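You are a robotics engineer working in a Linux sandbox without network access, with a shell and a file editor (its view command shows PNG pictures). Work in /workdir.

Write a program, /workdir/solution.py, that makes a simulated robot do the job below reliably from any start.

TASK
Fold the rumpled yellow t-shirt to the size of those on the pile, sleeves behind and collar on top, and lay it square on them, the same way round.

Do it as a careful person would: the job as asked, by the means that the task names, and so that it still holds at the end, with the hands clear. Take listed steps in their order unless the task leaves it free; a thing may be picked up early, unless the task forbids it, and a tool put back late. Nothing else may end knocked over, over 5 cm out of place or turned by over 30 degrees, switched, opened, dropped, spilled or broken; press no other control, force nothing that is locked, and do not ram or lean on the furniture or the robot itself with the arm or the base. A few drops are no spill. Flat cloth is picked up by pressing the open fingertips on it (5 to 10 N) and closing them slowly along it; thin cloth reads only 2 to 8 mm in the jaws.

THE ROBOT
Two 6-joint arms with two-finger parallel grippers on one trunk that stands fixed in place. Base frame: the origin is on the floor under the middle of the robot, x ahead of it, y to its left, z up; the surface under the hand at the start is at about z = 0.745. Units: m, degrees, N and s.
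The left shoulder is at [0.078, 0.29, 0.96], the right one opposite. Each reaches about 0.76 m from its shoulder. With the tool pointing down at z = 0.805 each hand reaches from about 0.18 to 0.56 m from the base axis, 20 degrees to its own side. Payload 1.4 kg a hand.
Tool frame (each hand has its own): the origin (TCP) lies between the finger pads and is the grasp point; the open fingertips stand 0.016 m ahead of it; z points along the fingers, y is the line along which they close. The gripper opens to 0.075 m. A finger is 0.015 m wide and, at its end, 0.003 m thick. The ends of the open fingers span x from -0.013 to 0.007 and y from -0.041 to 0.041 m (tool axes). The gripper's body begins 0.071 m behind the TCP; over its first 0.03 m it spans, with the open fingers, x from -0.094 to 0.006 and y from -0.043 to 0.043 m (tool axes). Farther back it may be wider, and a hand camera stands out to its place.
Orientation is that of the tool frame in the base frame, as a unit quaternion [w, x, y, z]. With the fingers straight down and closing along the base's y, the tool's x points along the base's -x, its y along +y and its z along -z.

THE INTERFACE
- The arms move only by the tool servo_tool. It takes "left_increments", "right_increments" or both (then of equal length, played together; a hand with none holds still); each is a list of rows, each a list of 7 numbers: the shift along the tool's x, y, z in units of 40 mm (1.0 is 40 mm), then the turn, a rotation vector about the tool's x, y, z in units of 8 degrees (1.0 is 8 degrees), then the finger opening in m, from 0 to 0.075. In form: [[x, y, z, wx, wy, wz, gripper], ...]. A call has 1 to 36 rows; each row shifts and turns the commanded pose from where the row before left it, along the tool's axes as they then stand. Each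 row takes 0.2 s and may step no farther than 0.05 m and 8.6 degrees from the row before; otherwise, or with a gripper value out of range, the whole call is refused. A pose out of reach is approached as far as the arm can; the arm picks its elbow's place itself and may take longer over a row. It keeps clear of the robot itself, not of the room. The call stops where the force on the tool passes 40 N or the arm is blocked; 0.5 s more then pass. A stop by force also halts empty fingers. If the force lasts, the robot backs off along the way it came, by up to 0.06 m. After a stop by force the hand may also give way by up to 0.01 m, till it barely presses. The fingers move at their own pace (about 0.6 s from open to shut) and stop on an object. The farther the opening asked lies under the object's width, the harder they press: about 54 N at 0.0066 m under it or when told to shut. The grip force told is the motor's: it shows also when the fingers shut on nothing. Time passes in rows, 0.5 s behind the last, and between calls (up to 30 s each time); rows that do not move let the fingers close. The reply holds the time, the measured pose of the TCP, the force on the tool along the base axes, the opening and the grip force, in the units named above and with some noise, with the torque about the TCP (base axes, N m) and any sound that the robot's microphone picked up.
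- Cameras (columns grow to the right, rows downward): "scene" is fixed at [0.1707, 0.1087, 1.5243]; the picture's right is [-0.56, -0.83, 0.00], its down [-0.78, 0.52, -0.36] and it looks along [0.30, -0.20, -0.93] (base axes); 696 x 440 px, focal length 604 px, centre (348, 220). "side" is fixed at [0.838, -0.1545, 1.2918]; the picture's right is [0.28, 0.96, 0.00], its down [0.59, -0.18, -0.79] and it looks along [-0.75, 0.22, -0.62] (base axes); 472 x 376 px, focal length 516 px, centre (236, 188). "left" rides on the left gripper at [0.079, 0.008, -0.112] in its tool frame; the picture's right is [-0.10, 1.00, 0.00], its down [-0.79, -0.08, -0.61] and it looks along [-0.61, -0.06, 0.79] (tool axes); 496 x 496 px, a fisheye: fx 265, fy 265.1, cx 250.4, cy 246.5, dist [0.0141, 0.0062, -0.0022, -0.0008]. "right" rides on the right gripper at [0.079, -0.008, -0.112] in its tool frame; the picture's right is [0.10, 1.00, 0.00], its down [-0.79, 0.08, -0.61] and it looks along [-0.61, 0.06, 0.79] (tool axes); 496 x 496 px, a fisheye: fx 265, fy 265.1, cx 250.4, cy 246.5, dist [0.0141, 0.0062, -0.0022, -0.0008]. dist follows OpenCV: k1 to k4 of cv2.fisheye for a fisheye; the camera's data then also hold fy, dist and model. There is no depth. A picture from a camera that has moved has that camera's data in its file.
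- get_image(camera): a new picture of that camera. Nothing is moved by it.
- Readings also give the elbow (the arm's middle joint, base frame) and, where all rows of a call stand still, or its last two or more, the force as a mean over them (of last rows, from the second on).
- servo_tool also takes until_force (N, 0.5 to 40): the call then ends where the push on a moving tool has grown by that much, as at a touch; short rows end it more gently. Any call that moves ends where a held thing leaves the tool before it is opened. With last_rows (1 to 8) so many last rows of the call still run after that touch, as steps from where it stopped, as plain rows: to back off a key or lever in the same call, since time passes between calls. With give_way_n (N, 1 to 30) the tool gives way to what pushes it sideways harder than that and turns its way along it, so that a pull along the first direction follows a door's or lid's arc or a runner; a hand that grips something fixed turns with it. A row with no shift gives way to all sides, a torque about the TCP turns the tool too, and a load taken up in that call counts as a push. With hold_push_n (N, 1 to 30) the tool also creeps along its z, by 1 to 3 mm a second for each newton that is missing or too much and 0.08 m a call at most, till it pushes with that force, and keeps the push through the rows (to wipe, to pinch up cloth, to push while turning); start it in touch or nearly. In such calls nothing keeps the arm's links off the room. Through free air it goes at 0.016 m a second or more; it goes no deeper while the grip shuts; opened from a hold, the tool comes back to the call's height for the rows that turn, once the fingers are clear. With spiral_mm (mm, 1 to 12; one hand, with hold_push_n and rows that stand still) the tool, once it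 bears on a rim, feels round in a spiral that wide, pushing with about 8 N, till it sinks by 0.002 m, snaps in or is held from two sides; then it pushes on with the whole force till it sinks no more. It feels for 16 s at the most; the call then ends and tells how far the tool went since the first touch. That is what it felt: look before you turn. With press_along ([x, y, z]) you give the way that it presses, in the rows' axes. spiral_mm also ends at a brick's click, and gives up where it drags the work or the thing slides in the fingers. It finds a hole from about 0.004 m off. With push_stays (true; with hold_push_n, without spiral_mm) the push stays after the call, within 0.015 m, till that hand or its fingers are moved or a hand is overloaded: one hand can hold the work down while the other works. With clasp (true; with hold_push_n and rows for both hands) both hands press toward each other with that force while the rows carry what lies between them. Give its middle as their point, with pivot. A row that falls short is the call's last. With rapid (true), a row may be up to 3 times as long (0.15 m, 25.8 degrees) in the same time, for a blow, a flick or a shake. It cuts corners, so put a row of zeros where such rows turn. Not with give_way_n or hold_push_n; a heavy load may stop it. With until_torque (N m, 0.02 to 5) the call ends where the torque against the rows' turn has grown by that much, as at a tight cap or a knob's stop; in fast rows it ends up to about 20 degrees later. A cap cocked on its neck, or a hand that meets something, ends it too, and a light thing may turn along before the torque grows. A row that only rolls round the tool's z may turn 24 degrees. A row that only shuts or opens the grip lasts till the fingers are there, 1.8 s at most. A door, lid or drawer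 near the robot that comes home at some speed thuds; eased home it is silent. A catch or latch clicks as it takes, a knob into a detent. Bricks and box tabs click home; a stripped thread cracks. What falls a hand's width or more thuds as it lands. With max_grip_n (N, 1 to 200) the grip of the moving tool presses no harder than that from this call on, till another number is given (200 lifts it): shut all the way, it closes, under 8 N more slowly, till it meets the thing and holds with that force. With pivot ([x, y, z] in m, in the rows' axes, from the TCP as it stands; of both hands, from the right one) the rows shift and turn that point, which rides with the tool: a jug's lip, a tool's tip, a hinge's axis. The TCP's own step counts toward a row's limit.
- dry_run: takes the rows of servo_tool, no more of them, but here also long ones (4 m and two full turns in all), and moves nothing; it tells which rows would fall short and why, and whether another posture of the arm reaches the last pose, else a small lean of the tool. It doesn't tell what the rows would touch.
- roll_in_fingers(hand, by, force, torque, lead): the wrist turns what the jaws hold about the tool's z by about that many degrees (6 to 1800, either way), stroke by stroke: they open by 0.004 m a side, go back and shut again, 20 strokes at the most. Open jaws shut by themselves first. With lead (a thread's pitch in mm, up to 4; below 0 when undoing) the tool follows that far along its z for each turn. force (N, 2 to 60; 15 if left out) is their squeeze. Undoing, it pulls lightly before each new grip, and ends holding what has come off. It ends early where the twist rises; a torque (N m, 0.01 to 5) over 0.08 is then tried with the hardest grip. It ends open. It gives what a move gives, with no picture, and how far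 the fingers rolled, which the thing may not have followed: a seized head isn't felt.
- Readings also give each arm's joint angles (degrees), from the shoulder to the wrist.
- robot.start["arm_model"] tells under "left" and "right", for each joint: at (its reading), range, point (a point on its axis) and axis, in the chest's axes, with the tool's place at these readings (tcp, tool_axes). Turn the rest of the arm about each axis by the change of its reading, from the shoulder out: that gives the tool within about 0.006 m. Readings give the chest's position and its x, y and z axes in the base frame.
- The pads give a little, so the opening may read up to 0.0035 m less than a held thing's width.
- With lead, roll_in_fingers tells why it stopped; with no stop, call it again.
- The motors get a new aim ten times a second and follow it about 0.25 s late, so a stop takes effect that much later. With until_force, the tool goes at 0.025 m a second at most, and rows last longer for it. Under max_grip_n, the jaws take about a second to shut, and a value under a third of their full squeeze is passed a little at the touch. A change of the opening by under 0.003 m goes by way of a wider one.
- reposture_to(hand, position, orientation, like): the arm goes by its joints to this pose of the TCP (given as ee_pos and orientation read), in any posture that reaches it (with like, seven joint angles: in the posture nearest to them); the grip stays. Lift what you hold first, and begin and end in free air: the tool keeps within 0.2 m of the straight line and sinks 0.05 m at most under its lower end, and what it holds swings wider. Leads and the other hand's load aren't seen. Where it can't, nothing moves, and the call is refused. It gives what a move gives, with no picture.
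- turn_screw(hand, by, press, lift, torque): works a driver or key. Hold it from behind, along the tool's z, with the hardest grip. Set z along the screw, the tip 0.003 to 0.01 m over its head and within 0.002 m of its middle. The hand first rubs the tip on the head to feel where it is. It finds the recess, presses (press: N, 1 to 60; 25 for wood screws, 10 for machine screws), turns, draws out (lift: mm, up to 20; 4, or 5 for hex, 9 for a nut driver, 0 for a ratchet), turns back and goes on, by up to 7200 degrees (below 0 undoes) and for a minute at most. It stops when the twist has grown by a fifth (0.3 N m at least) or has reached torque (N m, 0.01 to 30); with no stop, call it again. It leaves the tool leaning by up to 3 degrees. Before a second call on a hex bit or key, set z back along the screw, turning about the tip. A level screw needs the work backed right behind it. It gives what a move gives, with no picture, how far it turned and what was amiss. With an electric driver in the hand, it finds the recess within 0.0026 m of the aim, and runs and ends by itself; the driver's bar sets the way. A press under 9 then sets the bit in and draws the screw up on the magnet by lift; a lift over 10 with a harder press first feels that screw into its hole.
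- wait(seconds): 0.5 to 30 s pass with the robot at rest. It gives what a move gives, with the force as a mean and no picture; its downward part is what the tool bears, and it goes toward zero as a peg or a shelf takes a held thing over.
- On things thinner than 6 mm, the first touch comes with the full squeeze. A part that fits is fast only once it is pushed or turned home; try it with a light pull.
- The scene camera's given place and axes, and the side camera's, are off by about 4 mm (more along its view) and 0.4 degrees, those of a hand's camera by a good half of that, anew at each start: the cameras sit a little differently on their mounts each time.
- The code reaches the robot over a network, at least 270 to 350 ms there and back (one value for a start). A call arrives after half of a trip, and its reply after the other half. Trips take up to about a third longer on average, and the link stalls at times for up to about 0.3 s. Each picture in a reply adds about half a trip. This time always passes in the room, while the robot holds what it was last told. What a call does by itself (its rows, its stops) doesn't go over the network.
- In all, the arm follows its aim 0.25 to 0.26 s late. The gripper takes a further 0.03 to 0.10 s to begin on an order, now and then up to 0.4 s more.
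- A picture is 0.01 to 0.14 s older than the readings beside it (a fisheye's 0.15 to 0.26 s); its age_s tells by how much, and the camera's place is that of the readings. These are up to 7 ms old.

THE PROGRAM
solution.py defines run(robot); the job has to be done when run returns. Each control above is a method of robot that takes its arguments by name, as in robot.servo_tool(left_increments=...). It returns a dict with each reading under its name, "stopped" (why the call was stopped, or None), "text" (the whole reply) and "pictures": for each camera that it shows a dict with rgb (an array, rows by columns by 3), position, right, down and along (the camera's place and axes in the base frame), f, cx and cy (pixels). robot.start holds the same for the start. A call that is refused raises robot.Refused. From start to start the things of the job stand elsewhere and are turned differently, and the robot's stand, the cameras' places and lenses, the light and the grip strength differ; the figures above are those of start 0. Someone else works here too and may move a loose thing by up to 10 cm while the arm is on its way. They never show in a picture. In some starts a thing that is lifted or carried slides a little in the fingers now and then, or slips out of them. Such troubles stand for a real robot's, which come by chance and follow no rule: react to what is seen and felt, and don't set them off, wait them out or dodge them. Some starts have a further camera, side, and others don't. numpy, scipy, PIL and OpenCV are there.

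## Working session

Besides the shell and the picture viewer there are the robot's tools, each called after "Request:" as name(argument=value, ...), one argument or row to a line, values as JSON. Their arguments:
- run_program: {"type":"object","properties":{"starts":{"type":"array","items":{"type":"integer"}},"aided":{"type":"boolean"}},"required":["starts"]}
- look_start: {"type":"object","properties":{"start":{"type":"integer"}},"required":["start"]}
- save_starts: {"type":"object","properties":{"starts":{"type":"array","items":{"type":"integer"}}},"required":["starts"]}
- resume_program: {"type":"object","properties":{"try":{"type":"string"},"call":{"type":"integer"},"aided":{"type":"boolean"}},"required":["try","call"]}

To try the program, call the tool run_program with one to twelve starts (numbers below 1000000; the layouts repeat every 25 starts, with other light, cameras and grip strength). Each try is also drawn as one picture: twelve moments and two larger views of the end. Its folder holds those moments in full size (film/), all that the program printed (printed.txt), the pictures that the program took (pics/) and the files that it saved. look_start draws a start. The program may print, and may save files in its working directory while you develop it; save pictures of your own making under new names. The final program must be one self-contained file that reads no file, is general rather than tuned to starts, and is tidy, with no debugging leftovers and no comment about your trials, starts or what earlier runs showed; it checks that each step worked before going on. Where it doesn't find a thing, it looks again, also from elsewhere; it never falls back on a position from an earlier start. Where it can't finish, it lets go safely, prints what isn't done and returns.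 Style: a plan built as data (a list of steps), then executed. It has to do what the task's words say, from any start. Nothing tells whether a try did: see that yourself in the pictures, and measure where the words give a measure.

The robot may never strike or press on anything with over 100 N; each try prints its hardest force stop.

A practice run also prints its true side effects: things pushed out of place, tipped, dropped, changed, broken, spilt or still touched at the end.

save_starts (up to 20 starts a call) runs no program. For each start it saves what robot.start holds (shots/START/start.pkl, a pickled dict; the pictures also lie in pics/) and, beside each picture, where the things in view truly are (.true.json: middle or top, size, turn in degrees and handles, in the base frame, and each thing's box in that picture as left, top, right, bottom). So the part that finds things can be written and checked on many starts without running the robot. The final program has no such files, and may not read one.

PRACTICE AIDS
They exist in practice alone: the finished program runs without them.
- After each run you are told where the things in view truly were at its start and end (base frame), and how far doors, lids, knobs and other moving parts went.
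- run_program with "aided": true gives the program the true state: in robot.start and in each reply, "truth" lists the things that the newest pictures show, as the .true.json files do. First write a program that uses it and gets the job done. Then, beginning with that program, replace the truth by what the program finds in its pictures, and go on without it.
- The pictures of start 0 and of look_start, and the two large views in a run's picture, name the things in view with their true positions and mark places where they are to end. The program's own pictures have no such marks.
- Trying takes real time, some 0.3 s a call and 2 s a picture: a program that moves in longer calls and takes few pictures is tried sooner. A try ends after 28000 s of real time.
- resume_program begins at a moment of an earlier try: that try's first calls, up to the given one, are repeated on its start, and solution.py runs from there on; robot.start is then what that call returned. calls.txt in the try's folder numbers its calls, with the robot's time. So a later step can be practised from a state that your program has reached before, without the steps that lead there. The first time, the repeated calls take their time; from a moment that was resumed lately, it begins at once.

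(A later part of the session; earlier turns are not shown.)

```bash
cd /workdir; cat dev/shirt.py; cat dev/act.py
```

```text
from core import *

# Half the flat shirt's outline: (to the side of its middle, down from the top of the collar).
HALF = np.array([(0.0, 0.010), (0.035, 0.008), (0.052, 0.0), (0.135, 0.040), (0.245, 0.106), (0.200, 0.184),
                 (0.160, 0.183), (0.160, 0.425), (0.0, 0.425)])
OUTLINE = np.vstack([HALF, HALF[-2:0:-1] * [-1, 1]])


@dataclass
class Frame:
    """Where a garment lies: the top of its collar, and the heading from hem to collar."""
    top: np.ndarray
    head: float

    @property
    def up(self):
        return direction(self.head)

    @property
    def left(self):
        return across(self.up)

    def place(self, side, down):
        return self.top + np.multiply.outer(side, self.left) - np.multiply.outer(down, self.up)

    def measure(self, xy):
        return (xy - self.top) @ self.left, (self.top - xy) @ self.up


def fill(polygon):
    canvas = np.zeros(SHAPE, np.uint8)
    cv2.fillPoly(canvas, [np.round(to_cell(polygon) * 16).astype(np.int32)], 1, shift=4)
    return canvas > 0


def signed_distance(mask):
    inside = mask.astype(np.uint8)
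    return CELL * (cv2.distanceTransform(1 - inside, cv2.DIST_L2, 5) - cv2.distanceTransform(inside, cv2.DIST_L2, 5))


def along_outline(polygon, gap=0.008):
    ends = np.roll(polygon, -1, 0)
    return np.vstack([np.linspace(a, b, max(int(np.linalg.norm(b - a) / gap), 1), endpoint=False) for a, b in zip(polygon, ends)])


def overlap(a, b):
    return np.count_nonzero(a & b) / max(np.count_nonzero(a | b), 1)


def fit_outline(mask, outline, heads=range(0, 360, 30)):
    """An outline laid on the mask: the share that they have in common, and its frame."""
    distance, rim, middle = signed_distance(mask), along_outline(outline), cells_of(mask).mean(0)

    def misfit(x):
        return sample(distance, to_cell(Frame(x[:2], x[2]).place(*rim.T)))

    fits = []
    for head in heads:
        x = least_squares(misfit, np.r_[middle + outline[:, 1].max() / 2 * direction(head), head],
                          slope_of(misfit, [0.002, 0.002, 0.5]), loss="cauchy", f_scale=0.008,
                          x_scale=[1, 1, 250], max_nfev=25).x
        frame = Frame(x[:2], wrap(x[2]))
        fits.append((overlap(fill(frame.place(*outline.T)), mask), frame))
    return max(fits, key=lambda fit: fit[0])


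def folded_outline(width, length):
    """The outline of a shirt folded to this size."""
    side = width / 2
    half = np.array([*HALF[:3], (side, np.interp(side, *HALF[2:4].T)), (side, length), (0.0, length)])
    return np.vstack([half, half[-2:0:-1] * [-1, 1]])


CENTRE = np.array([0.0, 0.2])


def cut(polygon, normal, offset):
    """The part of a polygon on the near side of a line."""
    beyond, kept = polygon @ normal - offset, []
    for a, b, from_a, from_b in zip(polygon, np.roll(polygon, -1, 0), beyond, np.roll(beyond, -1)):
        if from_a <= 0:
            kept.append(a)
        if from_a * from_b < 0:
            kept.append(a + (b - a) * from_a / (from_a - from_b))
    return np.array(kept).reshape(-1, 2)


@dataclass
class Lie:
    """A shirt that lies flat but for one fold: all beyond a line is turned over."""
    frame: Frame
    way: float          # heading of the line's normal, in the shirt's own measures
    offset: float       # from the shirt's centre to the line

    def _line(self):
        normal = direction(self.way)
        return normal, self.offset + CENTRE @ normal

    def beyond(self, points):
        normal, offset = self._line()
        return points @ normal - offset

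    def place(self, points):
        shift = 2 * np.multiply.outer(np.maximum(self.beyond(points), 0.0), direction(self.way))
        return self.frame.place(*(points - shift).T)

    def parts(self):
        normal, offset = self._line()
        return [self.place(part) for part in (cut(OUTLINE, normal, offset), cut(OUTLINE, -normal, -offset)) if len(part) > 2]

    def shape(self, shrink=1):
        canvas = np.zeros((SHAPE[0] // shrink, SHAPE[1] // shrink), np.uint8)
        for part in self.parts():
            cv2.fillPoly(canvas, [np.round(to_cell(part) * 16 / shrink).astype(np.int32)], 1, shift=4)
        return canvas > 0

    def single(self, point):
        """Whether this point of the shirt lies neither on nor under another part of it."""
        twin = point - 2 * self.beyond(point) * direction(self.way)
        return cv2.pointPolygonTest(OUTLINE.astype(np.float32), tuple(map(float, twin)), True) < -0.01


def fit_folded(mask):
    """The once-folded shirt that best explains the mask, after the share that they have in common."""
    coarse, middle, area = mask[::2, ::2], cells_of(mask).mean(0), np.count_nonzero(mask)
    heads, guesses = np.arange(0, 360, 10), []
    turns = np.array([[direction(-h), across(direction(-h))] for h in heads])
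    home = Frame(np.array([0.7, 0.05]), 0.0)
    for way in range(0, 360, 15):
        for offset in np.arange(0.0, 0.26, 0.025):
            points = CORNER - np.argwhere(Lie(home, way, offset).shape(5)) * 5 * CELL
            centre, size = points.mean(0), 25 * len(points) * 0.93
            placed = middle + np.einsum("hij,pj->hpi", turns, points[::3] - centre)
            common = sample(mask.astype(np.float32), to_cell(placed)).mean(1) * size
            best = np.argmax(common)
            guesses.append((common[best] / (size + area - common[best]),
                            [*(middle + turns[best] @ (home.top - centre)), heads[best], way, offset]))
    guesses.sort(key=lambda guess: -guess[0])

    def lie(x):
        return Lie(Frame(np.array(x[:2]), wrap(x[2])), x[3], x[4])

    seeds, fits = [], []
    for _, x in guesses:
        marks = lie(x).place(OUTLINE)
        if len(seeds) < 10 and all(np.abs(marks - other).max() > 0.07 for other in seeds):
            seeds.append(marks)
            simplex = np.vstack([x, x + np.diag([0.012, 0.012, 4.0, 7.0, 0.012])])
            fit = minimize(lambda v: -overlap(lie(v).shape(2), coarse), x, method="Nelder-Mead",
                           options=dict(initial_simplex=simplex, maxfev=160))
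            fits.append((-fit.fun, lie(fit.x)))
    return max(fits, key=lambda fit: fit[0])


@dataclass
class Edge:
    """A place on the cloth's outline, and the way from there into the cloth."""
    xy: np.ndarray
    inward: np.ndarray


def around(cells, xy, radius):
    return cells[np.linalg.norm(cells - xy, axis=1) < radius]


def tip_near(mask, guess, inward, radius=0.075):
    """The cloth's outermost place near the guess; None if it has no free end there."""
    cells = around(cells_of(mask), guess, radius)
    if len(cells) < 60:
        return None
    depth = (cells - guess) @ inward
    tip = cells[depth < depth.min() + 0.005].mean(0) - 0.003 * inward
    return Edge(tip, inward) if np.linalg.norm(tip - guess) < radius - 0.015 else None


def tips(mask):
    """The cloth's outermost places, all round."""
    cells, found = cells_of(mask), []
    for head in range(0, 360, 10):
        tip = cells[np.argmax(cells @ direction(head))]
        if all(np.linalg.norm(tip - other.xy) > 0.03 for other in found):
            found.append(Edge(tip, unit(around(cells, tip, 0.05).mean(0) - tip)))
    return found


def free_ends(mask, lie):
    """The hem's corners and the cuffs that lie free, by name and side."""
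    model, ends = cells_of(lie.shape()), {}
    for name, (side, down) in (("hem", HALF[7]), ("cuff", 0.65 * HALF[4] + 0.35 * HALF[5])):
        for sign in (1, -1):
            point = np.array([sign * side, down])
            guess = lie.place(point)
            near = around(model, guess, 0.05)
            if len(near) * CELL ** 2 < 0.005 and (lie.single(point) or abs(lie.beyond(point)) < 0.035):
                tip = tip_near(mask, guess, unit(near.mean(0) - guess))
                if tip:
                    ends[name, sign] = tip
    return ends


def print_mask(views):
    """Dark patches wholly within the yellow, from the view that shows most of them."""
    patches = [morph(view.brown & ndimage.binary_fill_holes(view.yellow), cv2.MORPH_OPEN, 0.004) for view in views]
    return max(patches, key=np.count_nonzero)
from core import *
import dbg

FAST = 0.10
PARK = {"left": To([0.17, 0.47, 1.02], tool(35, 15)), "right": To([0.17, -0.47, 1.02], tool(-35, 15))}
LOOK = {"left": To([0.37, 0.37, 1.10], tool(-30, 22, -60), 0.0), "right": To([0.37, -0.16, 1.10], tool(30, 22, 60), 0.0)}
SIGHTS = [
    LOOK,
    {"left": To([0.25, 0.26, 0.96], tool(-60, 15)), "right": To([0.30, -0.28, 0.96], tool(60, 15))},
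    {"left": To([0.55, 0.20, 0.92], tool(-15, 20, -30)), "right": To([0.53, -0.12, 0.92], tool(20, 20, 30))},
    {"left": To([0.36, 0.16, 0.96], tool(0, 10, 20)), "right": To([0.30, -0.08, 0.90], tool(10, 5, -10))},
]

class Cell:
    def __init__(self, robot, resume=None):
        self.body = dbg.restore(Body, robot, *resume) if resume else Body(robot)
        self.arms = self.body.arms; self.move = self.body.move
    def calibrate(self):
        self.move(Leg({h: To(t.p, t.r, 0.0) for h, t in PARK.items()}, FAST))
        scene = View(self.body.picture("scene")); self.reference = scene.grain()
        learnt = dict.fromkeys(HANDS, 0)
        for sight in SIGHTS:
            self.move(Leg(sight, FAST), Leg({}, rows=2))
            for h, arm in self.arms.items():
                view = View(self.body.picture(h))
                found = match_grain(view, self.reference, 3.5 if learnt[h] else 8.4)
                if found: learnt[h] += arm.learn(view.picture["position"], *found)
        for h, arm in self.arms.items(): log('errors', h, learnt[h], np.degrees(arm.errors[:8]).round(1), (arm.errors[8:11]*1000).round())
    def survey(self, name='survey', before=(), z=TABLE+0.003, cams=("scene", "left", "right")):
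        if not self.move(*before, Leg(LOOK, FAST)): self.move(Leg(LOOK))
        views = [View(self.body.picture(c), z) for c in cams]
        mask = shirt_mask(views); dbg.truth()
        save(name, draw(views, mask))
        return views, mask
    def pinch_pose(self, hand, xy, closing):
        """Tool axes for a pinch with both fingertips level, closing as nearly as may be along the given way."""
        arm = self.arms[hand]
        bearing, reach = arm.bearing(xy), arm.reach(xy)
        options = []
        for head in bearing + np.arange(-100, 101, 5):
            facing = np.cos(np.radians(head - bearing))
            short = reach + 0.043 * (facing - 1) - 0.45
            pitch = max(short, 0.0) / (0.0047 * max(facing, 0.01))
            if pitch < 48 and (xy[0] > 0.28 or abs(head) < 25 + (xy[0] - 0.22) * 1000):
                options.append((abs(wrap(head + 90 - heading(closing), 180)) + 0.5 * pitch + 0.1 * abs(head - bearing), head, pitch))
        for _, head, pitch in sorted(options)[:12]:
            r = tool(head, pitch); p = at(xy, TABLE) - TIP*r[:, 2]
            q = arm.posture(p + 0.03*UP, r)
            here, frame = arm.true_chain(q)[:2]
            if np.linalg.norm(here-p-0.03*UP) < 0.002 and np.linalg.norm(turn_between(r, frame)) < 0.06:
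                return p, r
        return None
    def pinch_legs(self, poses, opening=0.055, above=0.09, press=1.0, close=4):
        depth = {h: press*np.interp(self.arms[h].reach(poses[h][0]), [0.25, 0.55], [0.010, 0.019]) for h in poses}
        return [Leg({h: To(p+above*UP, r, opening) for h, (p, r) in poses.items()}, FAST), Leg({h: To(p+(above-0.01)*UP) for h, (p, r) in poses.items()}),
                  Leg({h: To(p+0.012*UP, r) for h, (p, r) in poses.items()}),
                  Leg({h: To(p-depth[h]*UP, r) for h, (p, r) in poses.items()}, rows=2),
                  Leg({h: To(p-(depth[h]-0.002)*UP, r, 0.0) for h, (p, r) in poses.items()}, rows=close)]
    def pinch(self, targets, **k):
        poses = {h: self.pinch_pose(h, *t) for h, t in targets.items()}
        log('pinch', {h: (np.round(t[0], 3).tolist(), round(heading(t[1]))) for h, t in targets.items()})
        if any(v is None for v in poses.values()): log('unreachable', targets); return False
        self.move(*self.pinch_legs(poses, **k))
        return all(self.arms[h].width > 0.0008 for h in poses)
    def let_go(self, hands, rise=0.08):
        return [Leg({h: To(self.arms[h].aim()[0]+0.002*UP, grip=0.045) for h in hands}, rows=3), Leg({h: To(self.arms[h].pose()[0]+rise*UP) for h in hands})]

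def draw(views, mask=None, marks=()):
    num = np.zeros(SHAPE+(3,), np.float32); den = np.zeros(SHAPE, np.float32)+1e-9
    for v in views:
        w = ((0.001/np.maximum(v.blur, 0.001))**4*v.inside*np.where(morph(v.yellow|v.wood|v.red, cv2.MORPH_CLOSE, 0.016), 1, 1e-4)).astype(np.float32)
        num += w[..., None]*v.rgb; den += w
    im = (num/den[..., None]).astype(np.uint8)
    if mask is not None:
        cv2.drawContours(im, cv2.findContours(morph(mask,cv2.MORPH_DILATE,0.002).astype(np.uint8), cv2.RETR_EXTERNAL, cv2.CHAIN_APPROX_NONE)[0], -1, (0, 255, 255), 1)
    t = dbg.ST['truth']
    if t:
        for i, c in enumerate(t['own_corners']+[t['neck']]):
            cv2.circle(im, tuple(int(v) for v in to_cell(c)), 2, [(255,0,0),(255,0,0),(0,0,255),(0,0,255),(255,0,255)][i], -1)
    for m in marks: cv2.drawMarker(im, tuple(int(v) for v in to_cell(m)), (0,255,0), cv2.MARKER_CROSS, 9)
    return im

def tip_of(mask, toward, inset=0.02):
    pts = cells_of(mask); d = unit(toward); s = pts@d
    tip = pts[s > s.max()-0.003].mean(0); tip = pts[np.argmin(np.linalg.norm(pts-tip, axis=1))]
    near = pts[np.linalg.norm(pts-tip, axis=1) < 0.05]
    inward = unit(near.mean(0)-tip)
    return tip+inset*inward, across(inward)

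def shake(poses, amp=0.05, times=2):
    legs = []
    for _ in range(times):
        legs += [Leg({h: To(np.array(t.p)-amp*UP) for h, t in poses.items()}, step=0.14), Leg({h: To(t.p) for h, t in poses.items()}, step=0.14)]
    return legs

def string_out(cell, mask, toward, do_shake=True):
    if not cell.pinch({'left': tip_of(mask, toward)}): return cell.let_go(['left']), False
    p = cell.arms['left'].pose()[0]
    top = {'left': To([0.47, -0.03, 1.30], tool(-39, 85))}
    ok = cell.move(Leg({'left': To(p+0.10*UP), 'right': To([0.22, -0.40, 1.05], tool(-20, 15, 50))}, 0.07), Leg(top, 0.07), *(shake(top, 0.08) if do_shake else [Leg({})]),
              Leg({'left': To([0.32, 0.36, 0.84], tool(-10, 10, 0))}, 0.06), Leg({'left': To([0.30, 0.41, 0.785], tool(0, 0, 0))}))
    ok = ok and cell.arms['left'].width > 0.0008
    return cell.let_go(['left']), ok

def spread(cell, a, b, width, do_shake=True, length=0.38, yc=0.12, near=0.25, look=False):
    if not cell.pinch({'left': a, 'right': b}): return cell.let_go(HANDS), False
    P = {h: cell.arms[h].pose()[0] for h in HANDS}
    def both(x, z, pitch, w=width): return {h: To([x, yc+s*w/2, z], tool(cell.arms[h].bearing([x, yc+s*w/2])*0.7, pitch)) for h, s in zip(HANDS, (1, -1))}
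    top = TABLE+length+0.05
    ok = cell.move(Leg({h: To(P[h]+0.08*UP) for h in HANDS}, 0.06), Leg(both(0.47, top, 60), 0.06), *(shake(both(0.47, top, 60), 0.07) if do_shake else [Leg({})]))
    if look: cell.body.picture('left'); cell.body.picture('right'); cell.body.picture('scene'); dbg.truth()
    ok = ok and cell.move(Leg(both(0.69, top-0.04, 82), 0.06), Leg(both(near+0.06, 0.83, 5), 0.05), Leg(both(near, 0.785, 0)))
    ok = ok and all(cell.arms[h].width > 0.0008 for h in HANDS)
    return cell.let_go(HANDS), ok

def both(cell, x, z, pitch, w, yc):
    return {h: To([x, yc+s*w/2, z], tool(cell.arms[h].bearing([x, yc+s*w/2])*min(pitch/60, 0.8), pitch)) for h, s in zip(HANDS, (1, -1))}

def lay(cell, a, b, width, length=0.42, yc=0.13, near=0.24, opening=0.05):
    if not cell.pinch({'left': a, 'right': b}, opening=opening): return cell.let_go(HANDS), False
    P = {h: cell.arms[h].pose()[0] for h in HANDS}
    top = TABLE+length+0.03
    high = both(cell, 0.62, top+0.03, 80, width, yc)
    ok = cell.move(Leg({h: To(P[h]+0.08*UP) for h in HANDS}, 0.06), Leg(high, 0.07), *shake(high, 0.06),
                   Leg(both(cell, 0.70, top, 85, width, yc), rows=2), Leg({}, rows=1),
                   Leg(both(cell, near+0.07, 0.79, 5, width, yc), 0.05), Leg(both(cell, near, 0.772, 0, width, yc), 0.025))
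    ok = ok and all(cell.arms[h].width > 0.0008 for h in HANDS)
    return cell.let_go(HANDS), ok

def arc(hand, start, end, z_end, height, r0, r1=None, n=6, step=0.035):
    """legs carrying the fingertips from start over to end"""
    legs = []
    r1 = r0 if r1 is None else r1
    for t in np.arange(1, n+1)/n:
        s = (1-np.cos(np.pi*t))/2; s = 0.6*s+0.4*t
        r = turn(t*turn_between(r0, r1))@r0
        tip = at(start+(end-start)*s, TABLE+(z_end-TABLE)*t+height*np.sin(np.pi*t))
        legs.append(Leg({hand: To(tip-TIP*r[:, 2], r)}, step))
    return legs

def tip(arm):
    p, r = arm.pose(); return p+TIP*r[:, 2]

def facing(closing, lean=0.0, tilt=0.0, camera=None):
    """Fingers down, closing along the given way; lean swings the tips away from the camera's side, tilt swings them along closing."""
    y = at(unit(closing), 0.0); x = np.cross(y, -UP)
    if camera is not None and x[:2]@camera < 0: x, y, tilt = -x, -y, -tilt
    return np.array([x, y, -UP]).T @ turn([-np.radians(tilt), 0, 0]) @ turn([0, -np.radians(lean), 0])

def edge_legs(cell, grips, opening=0.04, depth=0.028, shift=0.6, press=1.0, above=0.07, close=4):
    """grips: hand -> (point on the edge, way into the cloth, tool axes)"""
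    rows = {}
    for h, (edge, inward, r) in grips.items():
        way = at(unit(inward), 0.0); slope = abs(r[2, 1]); span = opening*abs(r[:, 1]@way)
        centre = at(edge, TABLE) + (depth - span/2)*way
        low = centre + slope*opening/2*UP - TIP*r[:, 2]
        sink = press*np.interp(cell.arms[h].reach(edge), [0.25, 0.55], [0.010, 0.019])*UP
        rows[h] = (low, sink, low + shift*span/2*way - slope*opening/2*UP - sink, r)
    return [Leg({h: To(p+above*UP, r, opening) for h, (p, s, e, r) in rows.items()}, FAST),
            Leg({h: To(p+(above-0.01)*UP, r) for h, (p, s, e, r) in rows.items()}),
            Leg({h: To(p+0.012*UP, r) for h, (p, s, e, r) in rows.items()}),
            Leg({h: To(p-s, r) for h, (p, s, e, r) in rows.items()}, rows=2),
            Leg({h: To(e, r, 0.0) for h, (p, s, e, r) in rows.items()}, rows=close)]

def tips_to(r, xy, z, grip=None):
    return To(at(xy, z)-TIP*r[:, 2], r, grip)

def over(cell, ends, height, z_end, sweep=0.045, n=6, opening=0.035):
    """ends: hand -> (place, tool axes); carry over in an arc, let go and stroke the end flat"""
    legs = []; S = {h: tip(cell.arms[h])[:2] for h in ends}; R0 = {h: cell.arms[h].aim()[1] for h in ends}
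    for t in np.arange(1, n+1)/n:
        s = 0.3*(1-np.cos(np.pi*t))+0.4*t
        legs.append(Leg({h: tips_to(turn(t*turn_between(R0[h], r))@R0[h], S[h]+(e-S[h])*s, TABLE+(z_end-TABLE)*t+height*np.sin(np.pi*t)) for h, (e, r) in ends.items()}, 0.035))
    W = {h: unit(e-S[h]) for h, (e, r) in ends.items()}
    return legs+[Leg({h: tips_to(r, e+0.008*W[h], z_end+0.004, opening) for h, (e, r) in ends.items()}, rows=3),
                 Leg({h: tips_to(r, e+(0.008+sweep)*W[h], z_end+0.002) for h, (e, r) in ends.items()}, 0.02),
                 Leg({h: tips_to(r, e+(0.018+sweep)*W[h], z_end+0.07) for h, (e, r) in ends.items()})]

def peek(cell, name, cams=('side',)):
    for cam in cams:
        try: save(name+'_'+cam, cell.body.picture(cam)['rgb'])
        except Exception as e: log('nopic', e)
    dbg.truth()

SIDE = dict(zip(HANDS, (1, -1)))

def axes_for(arm, xy, head, least=0.0, z=TABLE):
    """Tool axes that reach xy with the fingertips level, leaning toward the heading as nearly as may be."""
    bearing, reach = arm.bearing(xy), arm.reach(xy)
    options = []
    for off in np.arange(-108, 109, 4):
        for pitch in np.arange(least, 50, 4):
            if reach + 0.043*(np.cos(np.radians(off))-1) - 0.0047*pitch*np.cos(np.radians(off)) < 0.455:
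                options.append((abs(wrap(bearing+off-head)) + 0.6*pitch, bearing+off, pitch)); break
    for _, h, pitch in sorted(options)[:20]:
        r = tool(h, pitch); p = at(xy, z+0.03) - TIP*r[:, 2]
        here, frame = arm.true_chain(arm.posture(p, r))[:2]
        if np.linalg.norm(here-p) < 0.002 and np.linalg.norm(turn_between(r, frame)) < 0.06:
            log('   axes', arm.name, np.round(xy, 3), 'wanted', round(wrap(head)), 'got', round(h), pitch)
            return r
    log('   NO AXES', arm.name, xy, head)
    return tool(bearing, 48)

def hang_axes(arm, xy, z):
    """Tool axes for holding something up high."""
    pitch = np.interp(arm.reach(xy), [0.2, 0.7], [58, 85]) + (z-1.2)*100
    return tool(arm.bearing(xy)*0.8, min(pitch, 88))

def hem_corners(frame, inset=0.0):
    """side -> (corner of the hem, diagonal way into the cloth)"""
    return {s: (frame.place(s*(0.16-inset), 0.425-inset), unit(frame.up-s*frame.left)) for s in (1, -1)}

def corner_axes(arm, xy, inward, least=15):
    """Closing along the diagonal, with the camera on the hand's own side."""
    heads = [heading(inward)+t for t in (90, -90)]
    head = min(heads, key=lambda a: abs(wrap(a-arm.bearing(xy)+SIDE[arm.name]*60)))
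    head = np.clip(wrap(head), -120, 120)
    return axes_for(arm, xy, head, least)

def turn_over(cell, grips, target, sides, name='lay'):
    """grips: hand -> (corner, inward); sides: hand -> side of the target frame at which the hand ends"""
    A = cell.arms
    if not cell.move(*edge_legs(cell, {h: (p, w, corner_axes(A[h], p+0.02*w, w)) for h, (p, w) in grips.items()}, depth=0.04, opening=0.05)): return False
    if min(A[h].width for h in HANDS) < 0.0008: return False
    P = {h: tip(A[h]) for h in HANDS}; middle = (P['left']+P['right'])[:2]/2
    def held(centre, z, half=None):
        half = half if half is not None else {h: sides[h]*0.14*target.left for h in HANDS}
        return {h: tips_to(hang_axes(A[h], centre+half[h], z), centre+half[h], z) for h in HANDS}
    first = unit((P['left']-P['right'])[:2])*0.14
    high = held(middle*0.5+0.5*np.array([0.45, 0.12]), 1.23, {'left': first, 'right': -first})
    ends = {h: hem_corners(target, 0.02)[sides[h]] for h in HANDS}
    R = {h: corner_axes(A[h], *ends[h], 10) for h in HANDS}
    low = lambda back, z, grip=None: {h: tips_to(R[h], ends[h][0]+back*target.up, z, grip) for h in HANDS}
    start = target.place(0, 0.0)
    if not cell.move(Leg({h: To(A[h].pose()[0]+0.08*UP) for h in HANDS}, 0.06), Leg(high, 0.07), *shake(high, 0.06),
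                     Leg(held(start, 1.20), 0.05), Leg(held(start, 1.18), rows=2)): return False
    peek(cell, name+'_hang', ('scene',))
    return cell.move(Leg(held(start, 1.155)), Leg(low(0.07, 0.775), 0.05), Leg(low(0.0, 0.757), 0.025),
                     Leg(low(-0.007, 0.76, 0.035), rows=3), Leg(low(-0.02, 0.76), 0.02), Leg(low(-0.02, 0.84)))
```

```bash
cd /workdir; cat dev/exp017.py; cat dev/dbg.py; cat dev/fake.py; cat dev/ft.py; cat dev/load.py; cat dev/surv.py
```

```text
import sys,os
sys.path.insert(0,'/workdir/dev')
from act import *
from shirt import *
S=SIDE; X=np.array([1.0,0]); Y=np.array([0,1.0])
def run(robot):
    try: go(robot)
    except AssertionError: log('ABORT')
def go(robot):
    c=Cell(robot,('008_start26',47)); A=c.arms
    def mv(*legs): assert c.move(*legs)
    assert turn_over(c,{'left':(np.array([0.564,0.288]),unit([-1,-1])),'right':(np.array([0.571,-0.033]),unit([-1,1]))},Frame(np.array([0.675,0.12]),0),{'left':1,'right':-1})
    views,mask=c.survey('up')
    f,iou=fit_flat(mask); log('fit',f,iou); assert iou>0.85
    assert turn_over(c,{h:hem_corners(f)[s] for h,s in S.items()},Frame(np.array([0.22,0.14]),170),{'left':-1,'right':1})
    views,mask=c.survey('flat')
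    f,iou=fit_flat(mask); log('fit',f,iou); assert iou>0.85
    T=lambda h,xy: axes_for(A[h],xy,f.head+180)
    for h,s in S.items():
        mv(*edge_legs(c,{h:(f.place(-s*0.16,0.395),s*f.left,T(h,f.place(-s*0.15,0.395)))}))
        e=f.place(-s*0.052,0.395)
        mv(*over(c,{h:(e,T(h,f.place(-s*0.02,0.395)))},0.033,TABLE+0.012,sweep=0.035),Leg({h:LOOK[h]},FAST))
    views,mask=c.survey('hems')
    side,down=f.measure(cells_of(mask)); cuff={}
    for h,s in S.items():
        k=(-s*side>np.percentile(-s*side,99.8)-0.004); d=down[k].mean()+0.034
        cuff[h]=(-s*np.max(-s*side[abs(down-d)<0.004]),d); log('cuff',cuff[h])
    for h,s in S.items():
        mv(*edge_legs(c,{h:(f.place(*cuff[h]),s*f.left,T(h,f.place(*cuff[h])))}))
        e=f.place(s*0.005,0.14)
        mv(*over(c,{h:(e,T(h,f.place(s*0.03,0.14)))},0.08,TABLE+(0.014 if s>0 else 0.02),sweep=0.05),Leg({h:LOOK[h]},FAST))
    views,mask=c.survey('sleeves'); peek(c,'strip')
    side,down=f.measure(cells_of(mask)); end=np.percentile(down[abs(side)<0.07],99.5); edge=np.percentile(side[down>end-0.05],[1,99]); log('strip',edge,end)
    assert abs(edge[1]-edge[0]-0.19)<0.04
    mv(*edge_legs(c,{h:(f.place(e,end),unit(f.up+s*f.left),axes_for(A[h],f.place(e,end-0.01),f.head+180-s*45,25)) for (h,s),e in zip(S.items(),edge)},depth=0.042,opening=0.055,shift=0.4))
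    peek(c,'grip',HANDS)
    legs=over(c,{h:(f.place(-s*0.08,0.065),axes_for(A[h],f.place(-s*0.08,0.03),f.head+180-s*105,25)) for h,s in S.items()},0.13,TABLE+0.025,n=8,sweep=0.03)
    mv(*legs)
    views,mask=c.survey('package'); peek(c,'package')
    side,down=f.measure(cells_of(mask)); end=np.percentile(down,99.5); edge=np.percentile(side[down>end-0.05],[1,99]); log('package',edge,end,np.ptp(side),np.ptp(down))
    mid=edge.mean()
    mv(*edge_legs(c,{h:(f.place(mid-s*0.075,end),f.up,axes_for(A[h],f.place(mid-s*0.075,end-0.01),f.head+180-s*90,22)) for h,s in S.items()},depth=0.045,opening=0.06,close=5,shift=0.3,press=0.8))
    peek(c,'grip',('left','right','side'))
    pile=dbg.ST['pile']; g=Frame(np.array(pile['centre'][:2])+0.1145*direction(pile['yaw']+90),pile['yaw']+90); log(g)
    def pair(fr,xy,z,pitch,turned,w=0.15):
        return {h:tips_to(tool(fr-s*turned,pitch),xy+s*w/2*across(direction(fr)),z) for h,s in S.items()}
    mv(Leg(pair(f.head+180,f.place(mid,end-0.04),0.86,25,90),0.04),Leg(pair(f.head+180,f.place(mid,end-0.14),1.0,30,80),0.04))
    peek(c,'hang',('side','scene'))
    def above(down,z):
        xy={h:g.place(s*0.075,down) for h,s in S.items()}
        return {'left':tips_to(tool(A['left'].bearing(xy['left'])-10,np.interp(A['left'].reach(xy['left']),[0.5,0.7],[25,68])+(z-0.8)*70),xy['left'],z),
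                'right':tips_to(tool(g.head+75,25),xy['right'],z)}
    mv(Leg(above(0.06,1.05),0.04),Leg(above(0.0,1.03),0.02))
    peek(c,'above',('side','scene'))
    mv(Leg(above(0.0,0.99),0.02),Leg(above(0.16,0.85),0.025),Leg(above(0.205,0.805),0.02))
    peek(c,'down',('side','scene'))
    mv(Leg({h:To(t.p,t.r,0.05) for h,t in above(0.213,0.808).items()},rows=3),Leg(above(0.235,0.81),0.02),Leg(above(0.235,0.89)))
    mv(Leg({'left':LOOK['left'],'right':To([0.42,-0.42,1.05],tool(-20,15,-60))},FAST))
    peek(c,'end',('scene','side','right'))
import time,pickle,os,re
import numpy as np,cv2
T0=time.time(); ST={'t':0,'n':0,'truth':None,'calls':0,'on':os.getcwd().startswith('/workdir/runs')}
def log(*a):
    if ST['on']:
        with open('log.txt','a') as f: print(*a,file=f)
    elif ST.get('verbose',True): print(*a)
def start_number():
    m=re.search(r'start(\d+)',os.getcwd()); return int(m.group(1)) if m else 0
def save(name,rgb):
    ST['n']+=1
    if ST['on']: cv2.imwrite(f'd{ST["n"]:03d}_{name}.jpg',np.ascontiguousarray(rgb[...,::-1]),[1,92])
    log('saved',ST['n'],name)
def keep(body,reply,plan=None,picture=None,camera=None):
    ST['calls']+=1
    for t in reply.get('truth',[]) or []:
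        if 'yellow' in t['name']: ST['truth']=t
        if 'red' in t['name']: ST['pile']=t
    if ST['on']: pickle.dump((body.arms,ST['truth'],ST.get('pile')),open(f"s{ST['calls']:03d}.pkl",'wb'))
    if plan is not None:
        s=f"#{ST['calls']} [{time.time()-T0:.0f}s cpu{time.process_time():.1f} t={reply['time_s']}] n={len(plan)}"
        for h in plan[-1]:
            a=body.arms[h]; p=a.pose()[0]
            s+=f" | {h[0]} {p.round(3).tolist()} e{((p-a.aim()[0])*1000).round().astype(int).tolist()} F{a.force.round().astype(int).tolist()} w{a.width*1000:.1f}"
        log(s)
        ex=[x for x in reply['text'].split('\n') if not x.startswith(('left_','right_','time_s','chest','left joints','right joints','stops so far'))]
        if ex: log('   TXT',ex)
    else:
        if ST['on']: pickle.dump(dict(camera=camera,picture=picture,truth=ST['truth'],angles={h:a.angles for h,a in body.arms.items()},errors={h:a.errors for h,a in body.arms.items()},width={h:a.width for h,a in body.arms.items()}),open(f"p{ST['calls']:03d}.pkl",'wb'))
        log(f"#{ST['calls']} pic {camera}")
def truth():
    t=ST['truth']
    if t: log('   truth',t['own_corners'],'neck',t['neck'],'open',t['lies_open'],'top',t['top_z'])
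    return t

def restore(body_cls,robot,src,call):
    b=body_cls.__new__(body_cls); b.robot=robot
    b.arms,ST['truth'],ST['pile']=pickle.load(open(f'/workdir/runs/{src}/s{call:03d}.pkl','rb')); ST['calls']=call
    return b
"""kinematic stand-in for the robot: checks rows and reach offline"""
import pickle,numpy as np
from core import *
import core
class Refused(Exception): pass
class Fake:
    Refused=Refused
    def __init__(s,st=0):
        s.start=pickle.load(open(f'/workdir/shots/{st}/start.pkl','rb')); s.state=dict(s.start); s.t=0
        s.arms={h:Arm(h,s.start) for h in HANDS}
        for a in s.arms.values(): a.low-=a.MARGIN; a.high+=a.MARGIN
        s.trace=[]
    def servo_tool(s,rapid=False,**k):
        n=0;txt=''
        tr={}
        for h in HANDS:
            rows=k.get(h+'_increments')
            if not rows: continue
            assert 1<=len(rows)<=36; n=len(rows); a=s.arms[h]; p,R=a.command; tr[h]=[]
            for r in rows:
                assert np.linalg.norm(r[:3])*0.04<=0.05*(3 if rapid else 1) and np.linalg.norm(r[3:6])*8<=8.6*(3 if rapid else 1) and 0<=r[6]<=0.075
                p=p+R@np.array(r[:3])*0.04; R=R@turn(np.radians(np.array(r[3:6])*8))
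                q0=a.goal; a.goal=a.solve(p,R,a.goal,60); pp,RR=a.chain(a.goal)[:2]
                if np.linalg.norm(pp-p)>0.002 or np.linalg.norm(turn_between(R,RR))>0.02: txt+=f'{h} out of reach {p}\n'
                if np.abs(a.goal-q0).max()>0.5 and not rapid: print('  fast joint',h,np.degrees(a.goal-q0).round())
                tr[h].append(a.goal)
            a.command=(p,R); x,y,z,w=Rotation.from_matrix(R).as_quat(); q=np.degrees(a.goal)
            s.state.update({h+'_ee_pos':list(p),h+'_orientation':[w,x,y,z],h+'_joint angles':[q[0],q[1],0,*q[2:]],h+'_gripper_width':max(rows[-1][6],0.004)})
        for i in range(n): s.trace.append({h:(tr[h][i] if h in tr else s.arms[h].goal) for h in HANDS})
        s.t+=0.2*n+0.85; s.state.update(time_s=round(s.t,1),text=txt,stopped=None)
        return s.state
    def get_image(s,camera):
        s.t+=0.45
        return {'pictures':{camera:s.start['pictures'][camera]}}
import sys;sys.path.insert(0,'..')
from fake import *
import dbg,pickle,solution,act
from shirt import *
f=Fake(26)
arms,_,_=pickle.load(open('../runs/008_start26/s047.pkl','rb'))
for h in HANDS: f.arms[h].command,f.arms[h].goal=arms[h].command,arms[h].goal
def survey(self,name='',before=(),**k):
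    self.move(*before,Leg(act.LOOK,act.FAST)); fr=Frame(np.array([0.675,0.12]),0.0) if name=='up' else Frame(np.array([0.215,0.135]),170.0)
    L={'sleeves':0.425,'package':0.225}.get(name)
    return None,fill(fr.place(*(OUTLINE if L is None else np.array([(0.095,0),(0.095,L),(-0.095,L),(-0.095,0)])).T))
act.Cell.survey=survey; act.peek=solution.peek=lambda *a:None
solution.run(f)
import glob,pickle,os,re
from core import *
def surveys(d):
    fs=sorted(glob.glob(f'/workdir/runs/{d}/p[0-9]*.pkl')); P={int(re.search(r'p(\d+)\.pkl',f).group(1)):f for f in fs}
    for n in P:
        if n+1 in P and n+2 in P:
            ps=[pickle.load(open(P[n+i],'rb')) for i in range(3)]
            if [p['camera'] for p in ps]==['scene','left','right']: yield n,ps
"""surv.py run starts... : one row of surveys per start"""
import sys,glob,cv2,numpy as np,os
run=sys.argv[1]; sel=os.environ.get('SEL','*'); last=int(os.environ.get('LAST',99)); sc=float(os.environ.get('SC',1.0))
dirs=[f'/workdir/runs/{run}_start{s}' for s in sys.argv[2:]] or sorted(glob.glob(f'/workdir/runs/{run}_*'))
box=eval(os.environ.get('BOX','(70,370,40,410)'))
rows=[]
for d in dirs:
    ims=[]
    for f in sorted(glob.glob(d+f'/d{sel}.jpg'))[-last:]:
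        im=cv2.imread(f)
        if im.shape[:2]==(380,570): im=im[box[0]:box[1],box[2]:box[3]]
        else: im=cv2.resize(im,(box[3]-box[2],box[1]-box[0]),interpolation=cv2.INTER_AREA)
        im=cv2.resize(im,None,fx=sc,fy=sc,interpolation=cv2.INTER_AREA if sc<1 else cv2.INTER_CUBIC)
        lab=d.split('start')[-1]+' '+os.path.basename(f)[1:-4]
        cv2.putText(im,lab,(3,14),0,0.45,(0,0,0),3); cv2.putText(im,lab,(3,14),0,0.45,(0,255,0),1)
        ims.append(im)
    if ims: rows.append(ims)
cols=int(os.environ.get('COLS',0))
if cols:
    flat=[i for r in rows for i in r]; rows=[flat[i:i+cols] for i in range(0,len(flat),cols)]
n=max(map(len,rows))
cv2.imwrite('/workdir/pics/v.jpg',np.vstack([np.hstack(r+[np.zeros_like(r[0])]*(n-len(r))) for r in rows]),[1,90])
```

```bash
cd /workdir; ls runs; cat dev/t6.py; cat dev/exp014.py | head -80; cat shots/26/pics/000_scene.true.json | head -120
```

```text
002_start0
004_start0
004_start1
004_start6
004_start7
005_start0
005_start1
005_start10
005_start11
005_start2
005_start3
005_start4
005_start5
005_start6
005_start7
005_start8
005_start9
006_start0
007_start0
007_start1
007_start10
007_start5
007_start6
007_start7
008_start25
008_start26
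008_start30
008_start31
008_start32
008_start35
009_start0
010_start26
011_start26
012_start0
013_start26
014_start26
015_start0
016_start26
017_start26
import sys,time
from act import draw
import dbg
from shirt import *
from load import *
ims=[]
for d in sys.argv[1:]:
    for n,ps in surveys(d):
        views=[View(p['picture'],TABLE+0.003) for p in ps]; mask=shirt_mask(views); dbg.ST['truth']=ps[-1]['truth']
        area=mask.sum()*CELL**2
        if area<0.07: continue
        t=time.time(); share,lie=fit_folded(mask); im=draw(views,mask)
        for part in lie.parts(): cv2.polylines(im,[np.round(to_cell(part)).astype(np.int32)],True,(0,0,255),1)
        ends=free_ends(mask,lie)
        for k,e in ends.items(): cv2.arrowedLine(im,tuple(to_cell(e.xy).astype(int)),tuple(to_cell(e.xy+0.04*e.inward).astype(int)),(255,0,0) if k[0]=='hem' else (0,160,0),2)
        pr=print_mask(views)
        im[morph(pr,cv2.MORPH_OPEN,0.004)]=(255,255,255)
        im=np.ascontiguousarray(im[70:370,40:410])
        cv2.putText(im,f"{d[-2:]}/{n} A{area:.3f} {share:.2f} {pr.sum()*4e-2:.0f}",(3,14),0,0.45,(0,0,0),2)
        ims.append(im)
ims+=[np.zeros_like(ims[0])]*(-len(ims)%4)
cv2.imwrite('../pics/v.jpg',np.vstack([np.hstack(ims[i:i+4]) for i in range(0,len(ims),4)])[...,::-1])
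import sys,os
sys.path.insert(0,'/workdir/dev')
from act import *
from shirt import *
S=dict(zip(HANDS,(1,-1))); X=np.array([1.0,0]); Y=np.array([0,1.0])
def run(robot):
    try: go(robot)
    except AssertionError: log('ABORT')
def go(robot):
    c=Cell(robot,('008_start26',47))
    def mv(*legs): assert c.move(*legs)
    R=lambda h,lean,tilt=0,cl=X: facing(cl,lean,tilt,S[h]*across(cl))
    mv(*edge_legs(c,{'left':(np.array([0.564,0.288]),unit([-1,-1]),tool(-45,20)),'right':(np.array([0.571,-0.033]),unit([-1,1]),tool(45,30))},depth=0.04,opening=0.05))
    peek(c,'grip',HANDS)
    P={h:c.arms[h].pose()[0] for h in HANDS}; w=0.28; yc=0.13
    both=lambda x,z,lean,tilt,t=0:{h:tips_to(R(h,lean,tilt,direction(-s*t)),[x,yc+s*w/2],z) for h,s in S.items()}
    high=both(0.62,1.19,15,75)
    mv(Leg({h:To(P[h]+0.08*UP) for h in HANDS},0.06),Leg(high,0.07),*shake(high,0.06),Leg(both(0.70,1.16,15,85),rows=2),Leg(both(0.70,1.15,15,85)),
           Leg(both(0.32,0.775,15,5,20),0.05),Leg(both(0.25,0.757,10,0,20),0.025),
           Leg({h:To(t.p,t.r,0.035) for h,t in both(0.243,0.76,10,0,20).items()},rows=3),Leg(both(0.23,0.76,10,0,20),0.02),Leg(both(0.23,0.84,10,0,20)))
    views,mask=c.survey('flat')
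    f,iou=fit_flat(mask); log('fit',f,iou)
    T=lambda h,xy: c.pinch_pose(h,xy,f.left)[1]
    back={}
    for h,s in S.items():
        mv(Leg(back,FAST) if False else Leg({}),*edge_legs(c,{h:(f.place(s*0.16,0.395),-s*f.left,T(h,f.place(s*0.15,0.395)))}))
        e=f.place(s*0.058,0.395)
        mv(*over(c,{h:(e,T(h,e))},0.033,TABLE+0.012),Leg({h:LOOK[h]},FAST))
    views,mask=c.survey('hems')
    mv(*edge_legs(c,{h:(f.place(s*0.225,0.14),-s*f.left,T(h,f.place(s*0.215,0.14))) for h,s in S.items()}))
    for h,s in S.items():
        e=f.place(s*-0.003,0.14)
        mv(*over(c,{h:(e,T(h,e))},0.08,TABLE+(0.014 if s>0 else 0.02),sweep=0.05),Leg({h:LOOK[h]},FAST))
    views,mask=c.survey('sleeves'); peek(c,'strip')
    side,down=f.measure(cells_of(mask)); end=np.percentile(down[abs(side)<0.07],99.5); edge=np.percentile(side[down>end-0.05],[99,1]); log('strip',edge,end)
    assert abs(edge[0]-edge[1]-0.19)<0.04
    mv(*edge_legs(c,{h:(f.place(e,end),unit(f.up-s*f.left),tool(f.head-s*130,27)) for (h,s),e in zip(S.items(),edge)},depth=0.042,opening=0.055,shift=0.4))
    peek(c,'grip',HANDS)
    legs=over(c,{h:(f.place(s*0.075,0.06),tool(f.head-s*55,35)) for h,s in S.items()},0.14,TABLE+0.028,n=8,sweep=0.035)
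    mv(*legs[:4]); peek(c,'half'); mv(*legs[4:])
    views,mask=c.survey('package'); peek(c,'package')
    side,down=f.measure(cells_of(mask)); end=np.percentile(down,99.5); mid=np.mean(side[down>end-0.05]); log('package',mid,end,np.ptp(side),np.ptp(down))
    mv(*edge_legs(c,{'right':(f.place(mid,end),f.up,R('right',25,15,f.up))},depth=0.045,opening=0.06,close=5,shift=0.3,press=0.8))
    peek(c,'grip',('right','side'))
    p=tip(c.arms['right'])
    mv(Leg({'right':tips_to(R('right',25,20,f.up),p[:2]+0.02*f.up,0.85)}),Leg({'right':tips_to(R('right',25,10,f.up),p[:2]+0.03*f.up,1.02)}))
    peek(c,'hang',('side','scene','left'))
    pile=dbg.ST['pile']; g=Frame(np.array(pile['centre'][:2])+0.1145*direction(pile['yaw']+90),pile['yaw']+90)
    Rp=lambda tilt: facing(-g.up,0,tilt,g.left)
    mv(Leg({'right':tips_to(Rp(-15),g.place(0,0.0),1.02)},0.04),Leg({'right':tips_to(Rp(-15),g.place(0,0.0),1.01)},rows=2))
    peek(c,'above',('scene',))
    mv(Leg({'right':tips_to(Rp(-15),g.place(0,0.16),0.83)},0.025),Leg({'right':tips_to(Rp(-15),g.place(0,0.195),0.80)},0.02))
    peek(c,'down',('scene',))
    mv(Leg({'right':tips_to(Rp(-15),g.place(0,0.205),0.805,0.06)},rows=3),Leg({'right':tips_to(Rp(-15),g.place(0,0.235),0.89)}))
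    views,mask=c.survey('end',z=0.80); peek(c,'end',('scene',))
{"time_s": 0.0, "things": [{"name": "small yellow t-shirt", "centre": [0.386, 0.139, 0.779], "corners": [[0.377, 0.04, 0.753], [0.478, 0.138, 0.801], [0.38, 0.24, 0.756], [0.281, 0.155, 0.747]], "top_z": 0.859, "own_corners": [[0.377, 0.102, 0.747], [0.364, 0.159, 0.747], [0.374, 0.238, 0.746], [0.441, 0.103, 0.746]], "lies_open": 0.19, "neck": [0.38, 0.17, 0.803], "box": [184, 257, 336, 425]}, {"name": "folded red t-shirt", "centre": [0.408, -0.277, 0.776], "size": [0.189, 0.229, 0.021], "yaw": -73.0, "tilt": 0, "foot_top_z": [0.766, 0.787], "box": [478, 121, 628, 280]}, {"name": "folded blue t-shirt", "centre": [0.406, -0.27, 0.755], "size": [0.189, 0.229, 0.021], "yaw": -75.0, "tilt": 0, "foot_top_z": [0.743, 0.767], "box": [441, 193, 623, 292]}]}
```

View /workdir/start0/pics/000_scene.png

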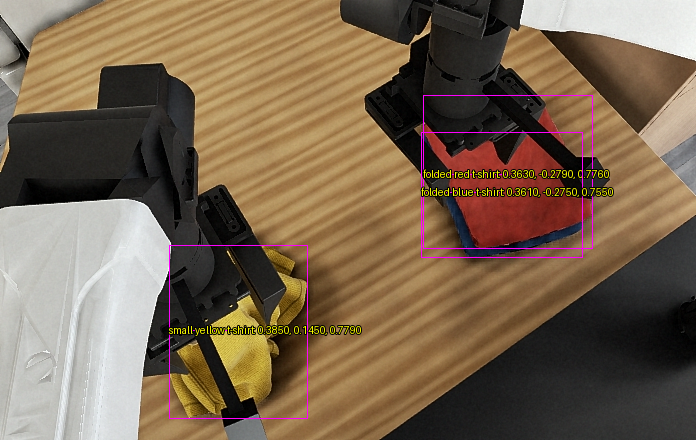

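```bash
cd /workdir; SC=0.62 python3 dev/surv.py 008; cp pics/v.jpg pics/a.jpg; COLS=5 SC=0.9 python3 dev/surv.py 017; cp pics/v.jpg pics/b.jpg; cat runs/008_start26/log.txt | cut -c1-220 | head -90; ls runs/008_start26 | head -30
```

```text
#1 [3s t=1.8] n=5 | l [0.17, 0.473, 1.017] e[0, 3, -3] F[-1, -3, -3] w0.0 | r [0.17, -0.47, 1.018] e[0, 0, -2] F[0, 4, -4] w0.0
#2 pic scene
#3 [7s t=5.1] n=9 | l [0.369, 0.371, 1.098] e[-1, 1, -2] F[-1, 1, -2] w0.0 | r [0.368, -0.162, 1.101] e[-2, -2, 1] F[-1, -2, -2] w0.0
#4 pic left
grain 0.93 48998
learn left [-1.2  3.3 -0. ] [  1.   0. -10.] 1.1
#5 pic right
grain 0.96 60963
learn right [-1.4  2.2  0.7] [ 4. -1. -4.] 0.8
#6 [28s t=11.1] n=5 | l [0.25, 0.26, 0.962] e[0, 0, 2] F[2, 0, 2] w0.0 | r [0.3, -0.282, 0.959] e[0, -2, -1] F[1, 0, 0] w0.0
#7 pic left
grain 0.96 36927
learn left [ 0.8  0.1 -0.4] [ 7. -2. -0.] 18.2
#8 pic right
grain 0.95 40283
learn right [ 0.1 -0.1  0.3] [7. 2. 2.] 8.4
#9 [43s t=15.9] n=6 | l [0.549, 0.201, 0.917] e[-1, 1, -3] F[-4, 2, -2] w0.0 | r [0.529, -0.122, 0.92] e[-1, -2, 0] F[-4, -2, 0] w0.0
#10 pic left
grain 0.97 47023
learn left [ 0.2  0.5 -0.3] [2. 6. 6.] 10.4
#11 pic right
grain 0.95 40201
learn right [-0.   0.1  0.1] [1. 1. 4.] 2.3
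#12 [57s t=20.6] n=6 | l [0.362, 0.16, 0.958] e[2, 0, -2] F[3, -1, 1] w0.0 | r [0.298, -0.079, 0.898] e[-2, 1, -2] F[4, 3, 1] w0.0
#13 pic left
grain 0.98 49449
learn left [ 0.3 -0.3 -0. ] [ 1.  1. -1.] 3.3
#14 pic right
grain 0.95 37644
learn right [-0.4 -0.1 -0.2] [ 1. -2. -1.] 4.3
errors left 4 [-1.2  1.   1.   2.9 -0.4 -1.5  0.1 -0.5] [ 9. -3.  1.]
errors right 4 [ 0.3  0.4 -0.4  2.7 -0.3 -0.5 -0.1 -0.1] [ 9. -3. -3.]
#15 [68s t=25.3] n=6 | l [0.369, 0.371, 1.101] e[-1, 1, 1] F[-3, -2, -5] w0.0 | r [0.37, -0.159, 1.096] e[0, 1, -4] F[-4, -1, -6] w0.0
#16 pic scene
#17 pic left
#18 pic right
   truth [[0.377, 0.102, 0.747], [0.364, 0.159, 0.747], [0.374, 0.238, 0.746], [0.441, 0.103, 0.746]] neck [0.38, 0.17, 0.803] open 0.19 top 0.859
saved 1 survey
pinch {'left': ([0.37, 0.222], -10)}
#19 [205s t=36.0] n=12 | l [0.372, 0.225, 0.761] e[2, 2, 13] F[-3, 1, 11] w6.7
#20 [322s t=43.0] n=30 | l [0.301, 0.408, 0.785] e[1, -2, 0] F[-2, -1, 1] w4.1 | r [0.219, -0.402, 1.051] e[-1, -2, 1] F[1, -1, 1] w0.0
#21 [366s t=46.8] n=10 | l [0.37, 0.366, 1.102] e[0, -4, 2] F[2, 0, 2] w0.0 | r [0.367, -0.16, 1.099] e[-3, 0, -1] F[-4, -2, -3] w0.0
#22 pic scene
#23 pic left
#24 pic right
   truth [[0.493, 0.169, 0.749], [0.459, 0.226, 0.747], [0.29, 0.401, 0.746], [0.414, 0.35, 0.746]] neck [0.36, 0.441, 0.76] open 0.29 top 0.811
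saved 2 survey
length 0.3301663112784916
pinch {'left': ([0.474, 0.191], -148)}
#25 [445s t=57.9] n=13 | l [0.475, 0.187, 0.759] e[1, -4, 13] F[-2, 0, 5] w5.0
#26 [512s t=64.9] n=30 | l [0.297, 0.406, 0.785] e[-3, -4, 0] F[-1, -2, 2] w5.0 | r [0.227, -0.4, 1.052] e[7, 0, 2] F[2, 1, 2] w0.0
#27 [535s t=68.3] n=10 | l [0.367, 0.368, 1.098] e[-3, -2, -2] F[-3, -2, -4] w0.0 | r [0.369, -0.163, 1.103] e[-1, -3, 3] F[-4, -1, -6] w0.0
#28 pic scene
#29 pic left
#30 pic right
   truth [[0.315, 0.427, 0.769], [0.398, 0.187, 0.754], [0.354, -0.07, 0.746], [0.403, 0.13, 0.769]] neck [0.466, 0.087, 0.774] open 0.42 top 0.796
saved 3 survey
length 0.4790939724963489
width 0.45204682112331745
pinch {'left': ([0.291, 0.404], -3), 'right': ([0.35, -0.044], -175)}
#31 [713s t=85.2] n=18 | l [0.29, 0.405, 0.761] e[-1, 1, 10] F[-1, 1, 9] w4.1 | r [0.353, -0.042, 0.762] e[2, 2, 15] F[-1, -1, 6] w4.8
#32 [755s t=89.1] n=15 | l [0.467, 0.342, 1.171] e[-3, -3, -4] F[-2, -2, -4] w3.8 | r [0.469, -0.101, 1.172] e[-1, 4, -3] F[-3, -1, -4] w4.8
#33 [783s t=93.3] n=16 | l [0.254, 0.343, 0.787] e[4, -2, 2] F[2, 0, 0] w3.8 | r [0.253, -0.102, 0.789] e[3, 3, 4] F[0, 1, 0] w4.8
#34 [820s t=101.4] n=11 | l [0.368, 0.369, 1.099] e[-2, -1, -1] F[-3, -1, -5] w0.0 | r [0.37, -0.158, 1.099] e[0, 2, -1] F[-4, -2, -4] w0.0
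#35 pic scene
#36 pic left
#37 pic right
   truth [[0.272, 0.363, 0.767], [0.425, 0.173, 0.755], [0.232, -0.128, 0.747], [0.51, 0.243, 0.751]] neck [0.443, 0.008, 0.747] open 0.65 top 0.778
saved 4 survey
area 0.09604399999999999
width 0.41856913972442267
pinch {'left': ([0.489, 0.233], -74), 'right': ([0.24, -0.104], 142)}
#38 [899s t=113.2] n=15 | l [0.493, 0.235, 0.759] e[5, 3, 13] F[-5, 1, 5] w2.6 | r [0.24, -0.098, 0.761] e[0, 6, 11] F[-1, 1, 9] w5.0
#39 [930s t=116.8] n=13 | l [0.47, 0.325, 1.175] e[0, 0, 0] F[-2, -1, -3] w2.6 | r [0.468, -0.082, 1.172] e[-2, 3, -3] F[-2, 0, -2] w4.8
#40 pic left
#41 pic right
#42 pic scene
   truth [[0.481, 0.232, 0.826], [0.485, -0.077, 0.878], [0.462, -0.084, 1.143], [0.482, 0.32, 1.173]] neck [0.525, 0.101, 1.109] open 0.17 top 1.201
#43 [973s t=122.6] n=16 | l [0.255, 0.32, 0.785] e[5, -5, 0] F[3, -1, 0] w2.6 | r [0.253, -0.085, 0.788] e[3, 0, 3] F[2, 1, 0] w4.8
#44 [1013s t=130.5] n=10 | l [0.369, 0.37, 1.098] e[-1, 0, -2] F[-3, -2, -5] w0.0 | r [0.372, -0.158, 1.095] e[2, 2, -5] F[-2, -1, -3] w0.0
#45 pic scene
#46 pic left
#47 pic right
   truth [[0.564, 0.288, 0.751], [0.57, -0.033, 0.748], [0.244, -0.112, 0.748], [0.249, 0.337, 0.759]] neck [0.344, 0.109, 0.76] open 0.74 top 0.782
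saved 5 survey
area 0.11047599999999999
calls.txt
d001_survey.jpg
d002_survey.jpg
d003_survey.jpg
d004_survey.jpg
d005_survey.jpg
film
film.png
log.txt
p002.pkl
p004.pkl
p005.pkl
p007.pkl
p008.pkl
p010.pkl
p011.pkl
p013.pkl
p014.pkl
p016.pkl
p017.pkl
p018.pkl
p022.pkl
p023.pkl
p024.pkl
p028.pkl
p029.pkl
p030.pkl
p035.pkl
p036.pkl
p037.pkl
```

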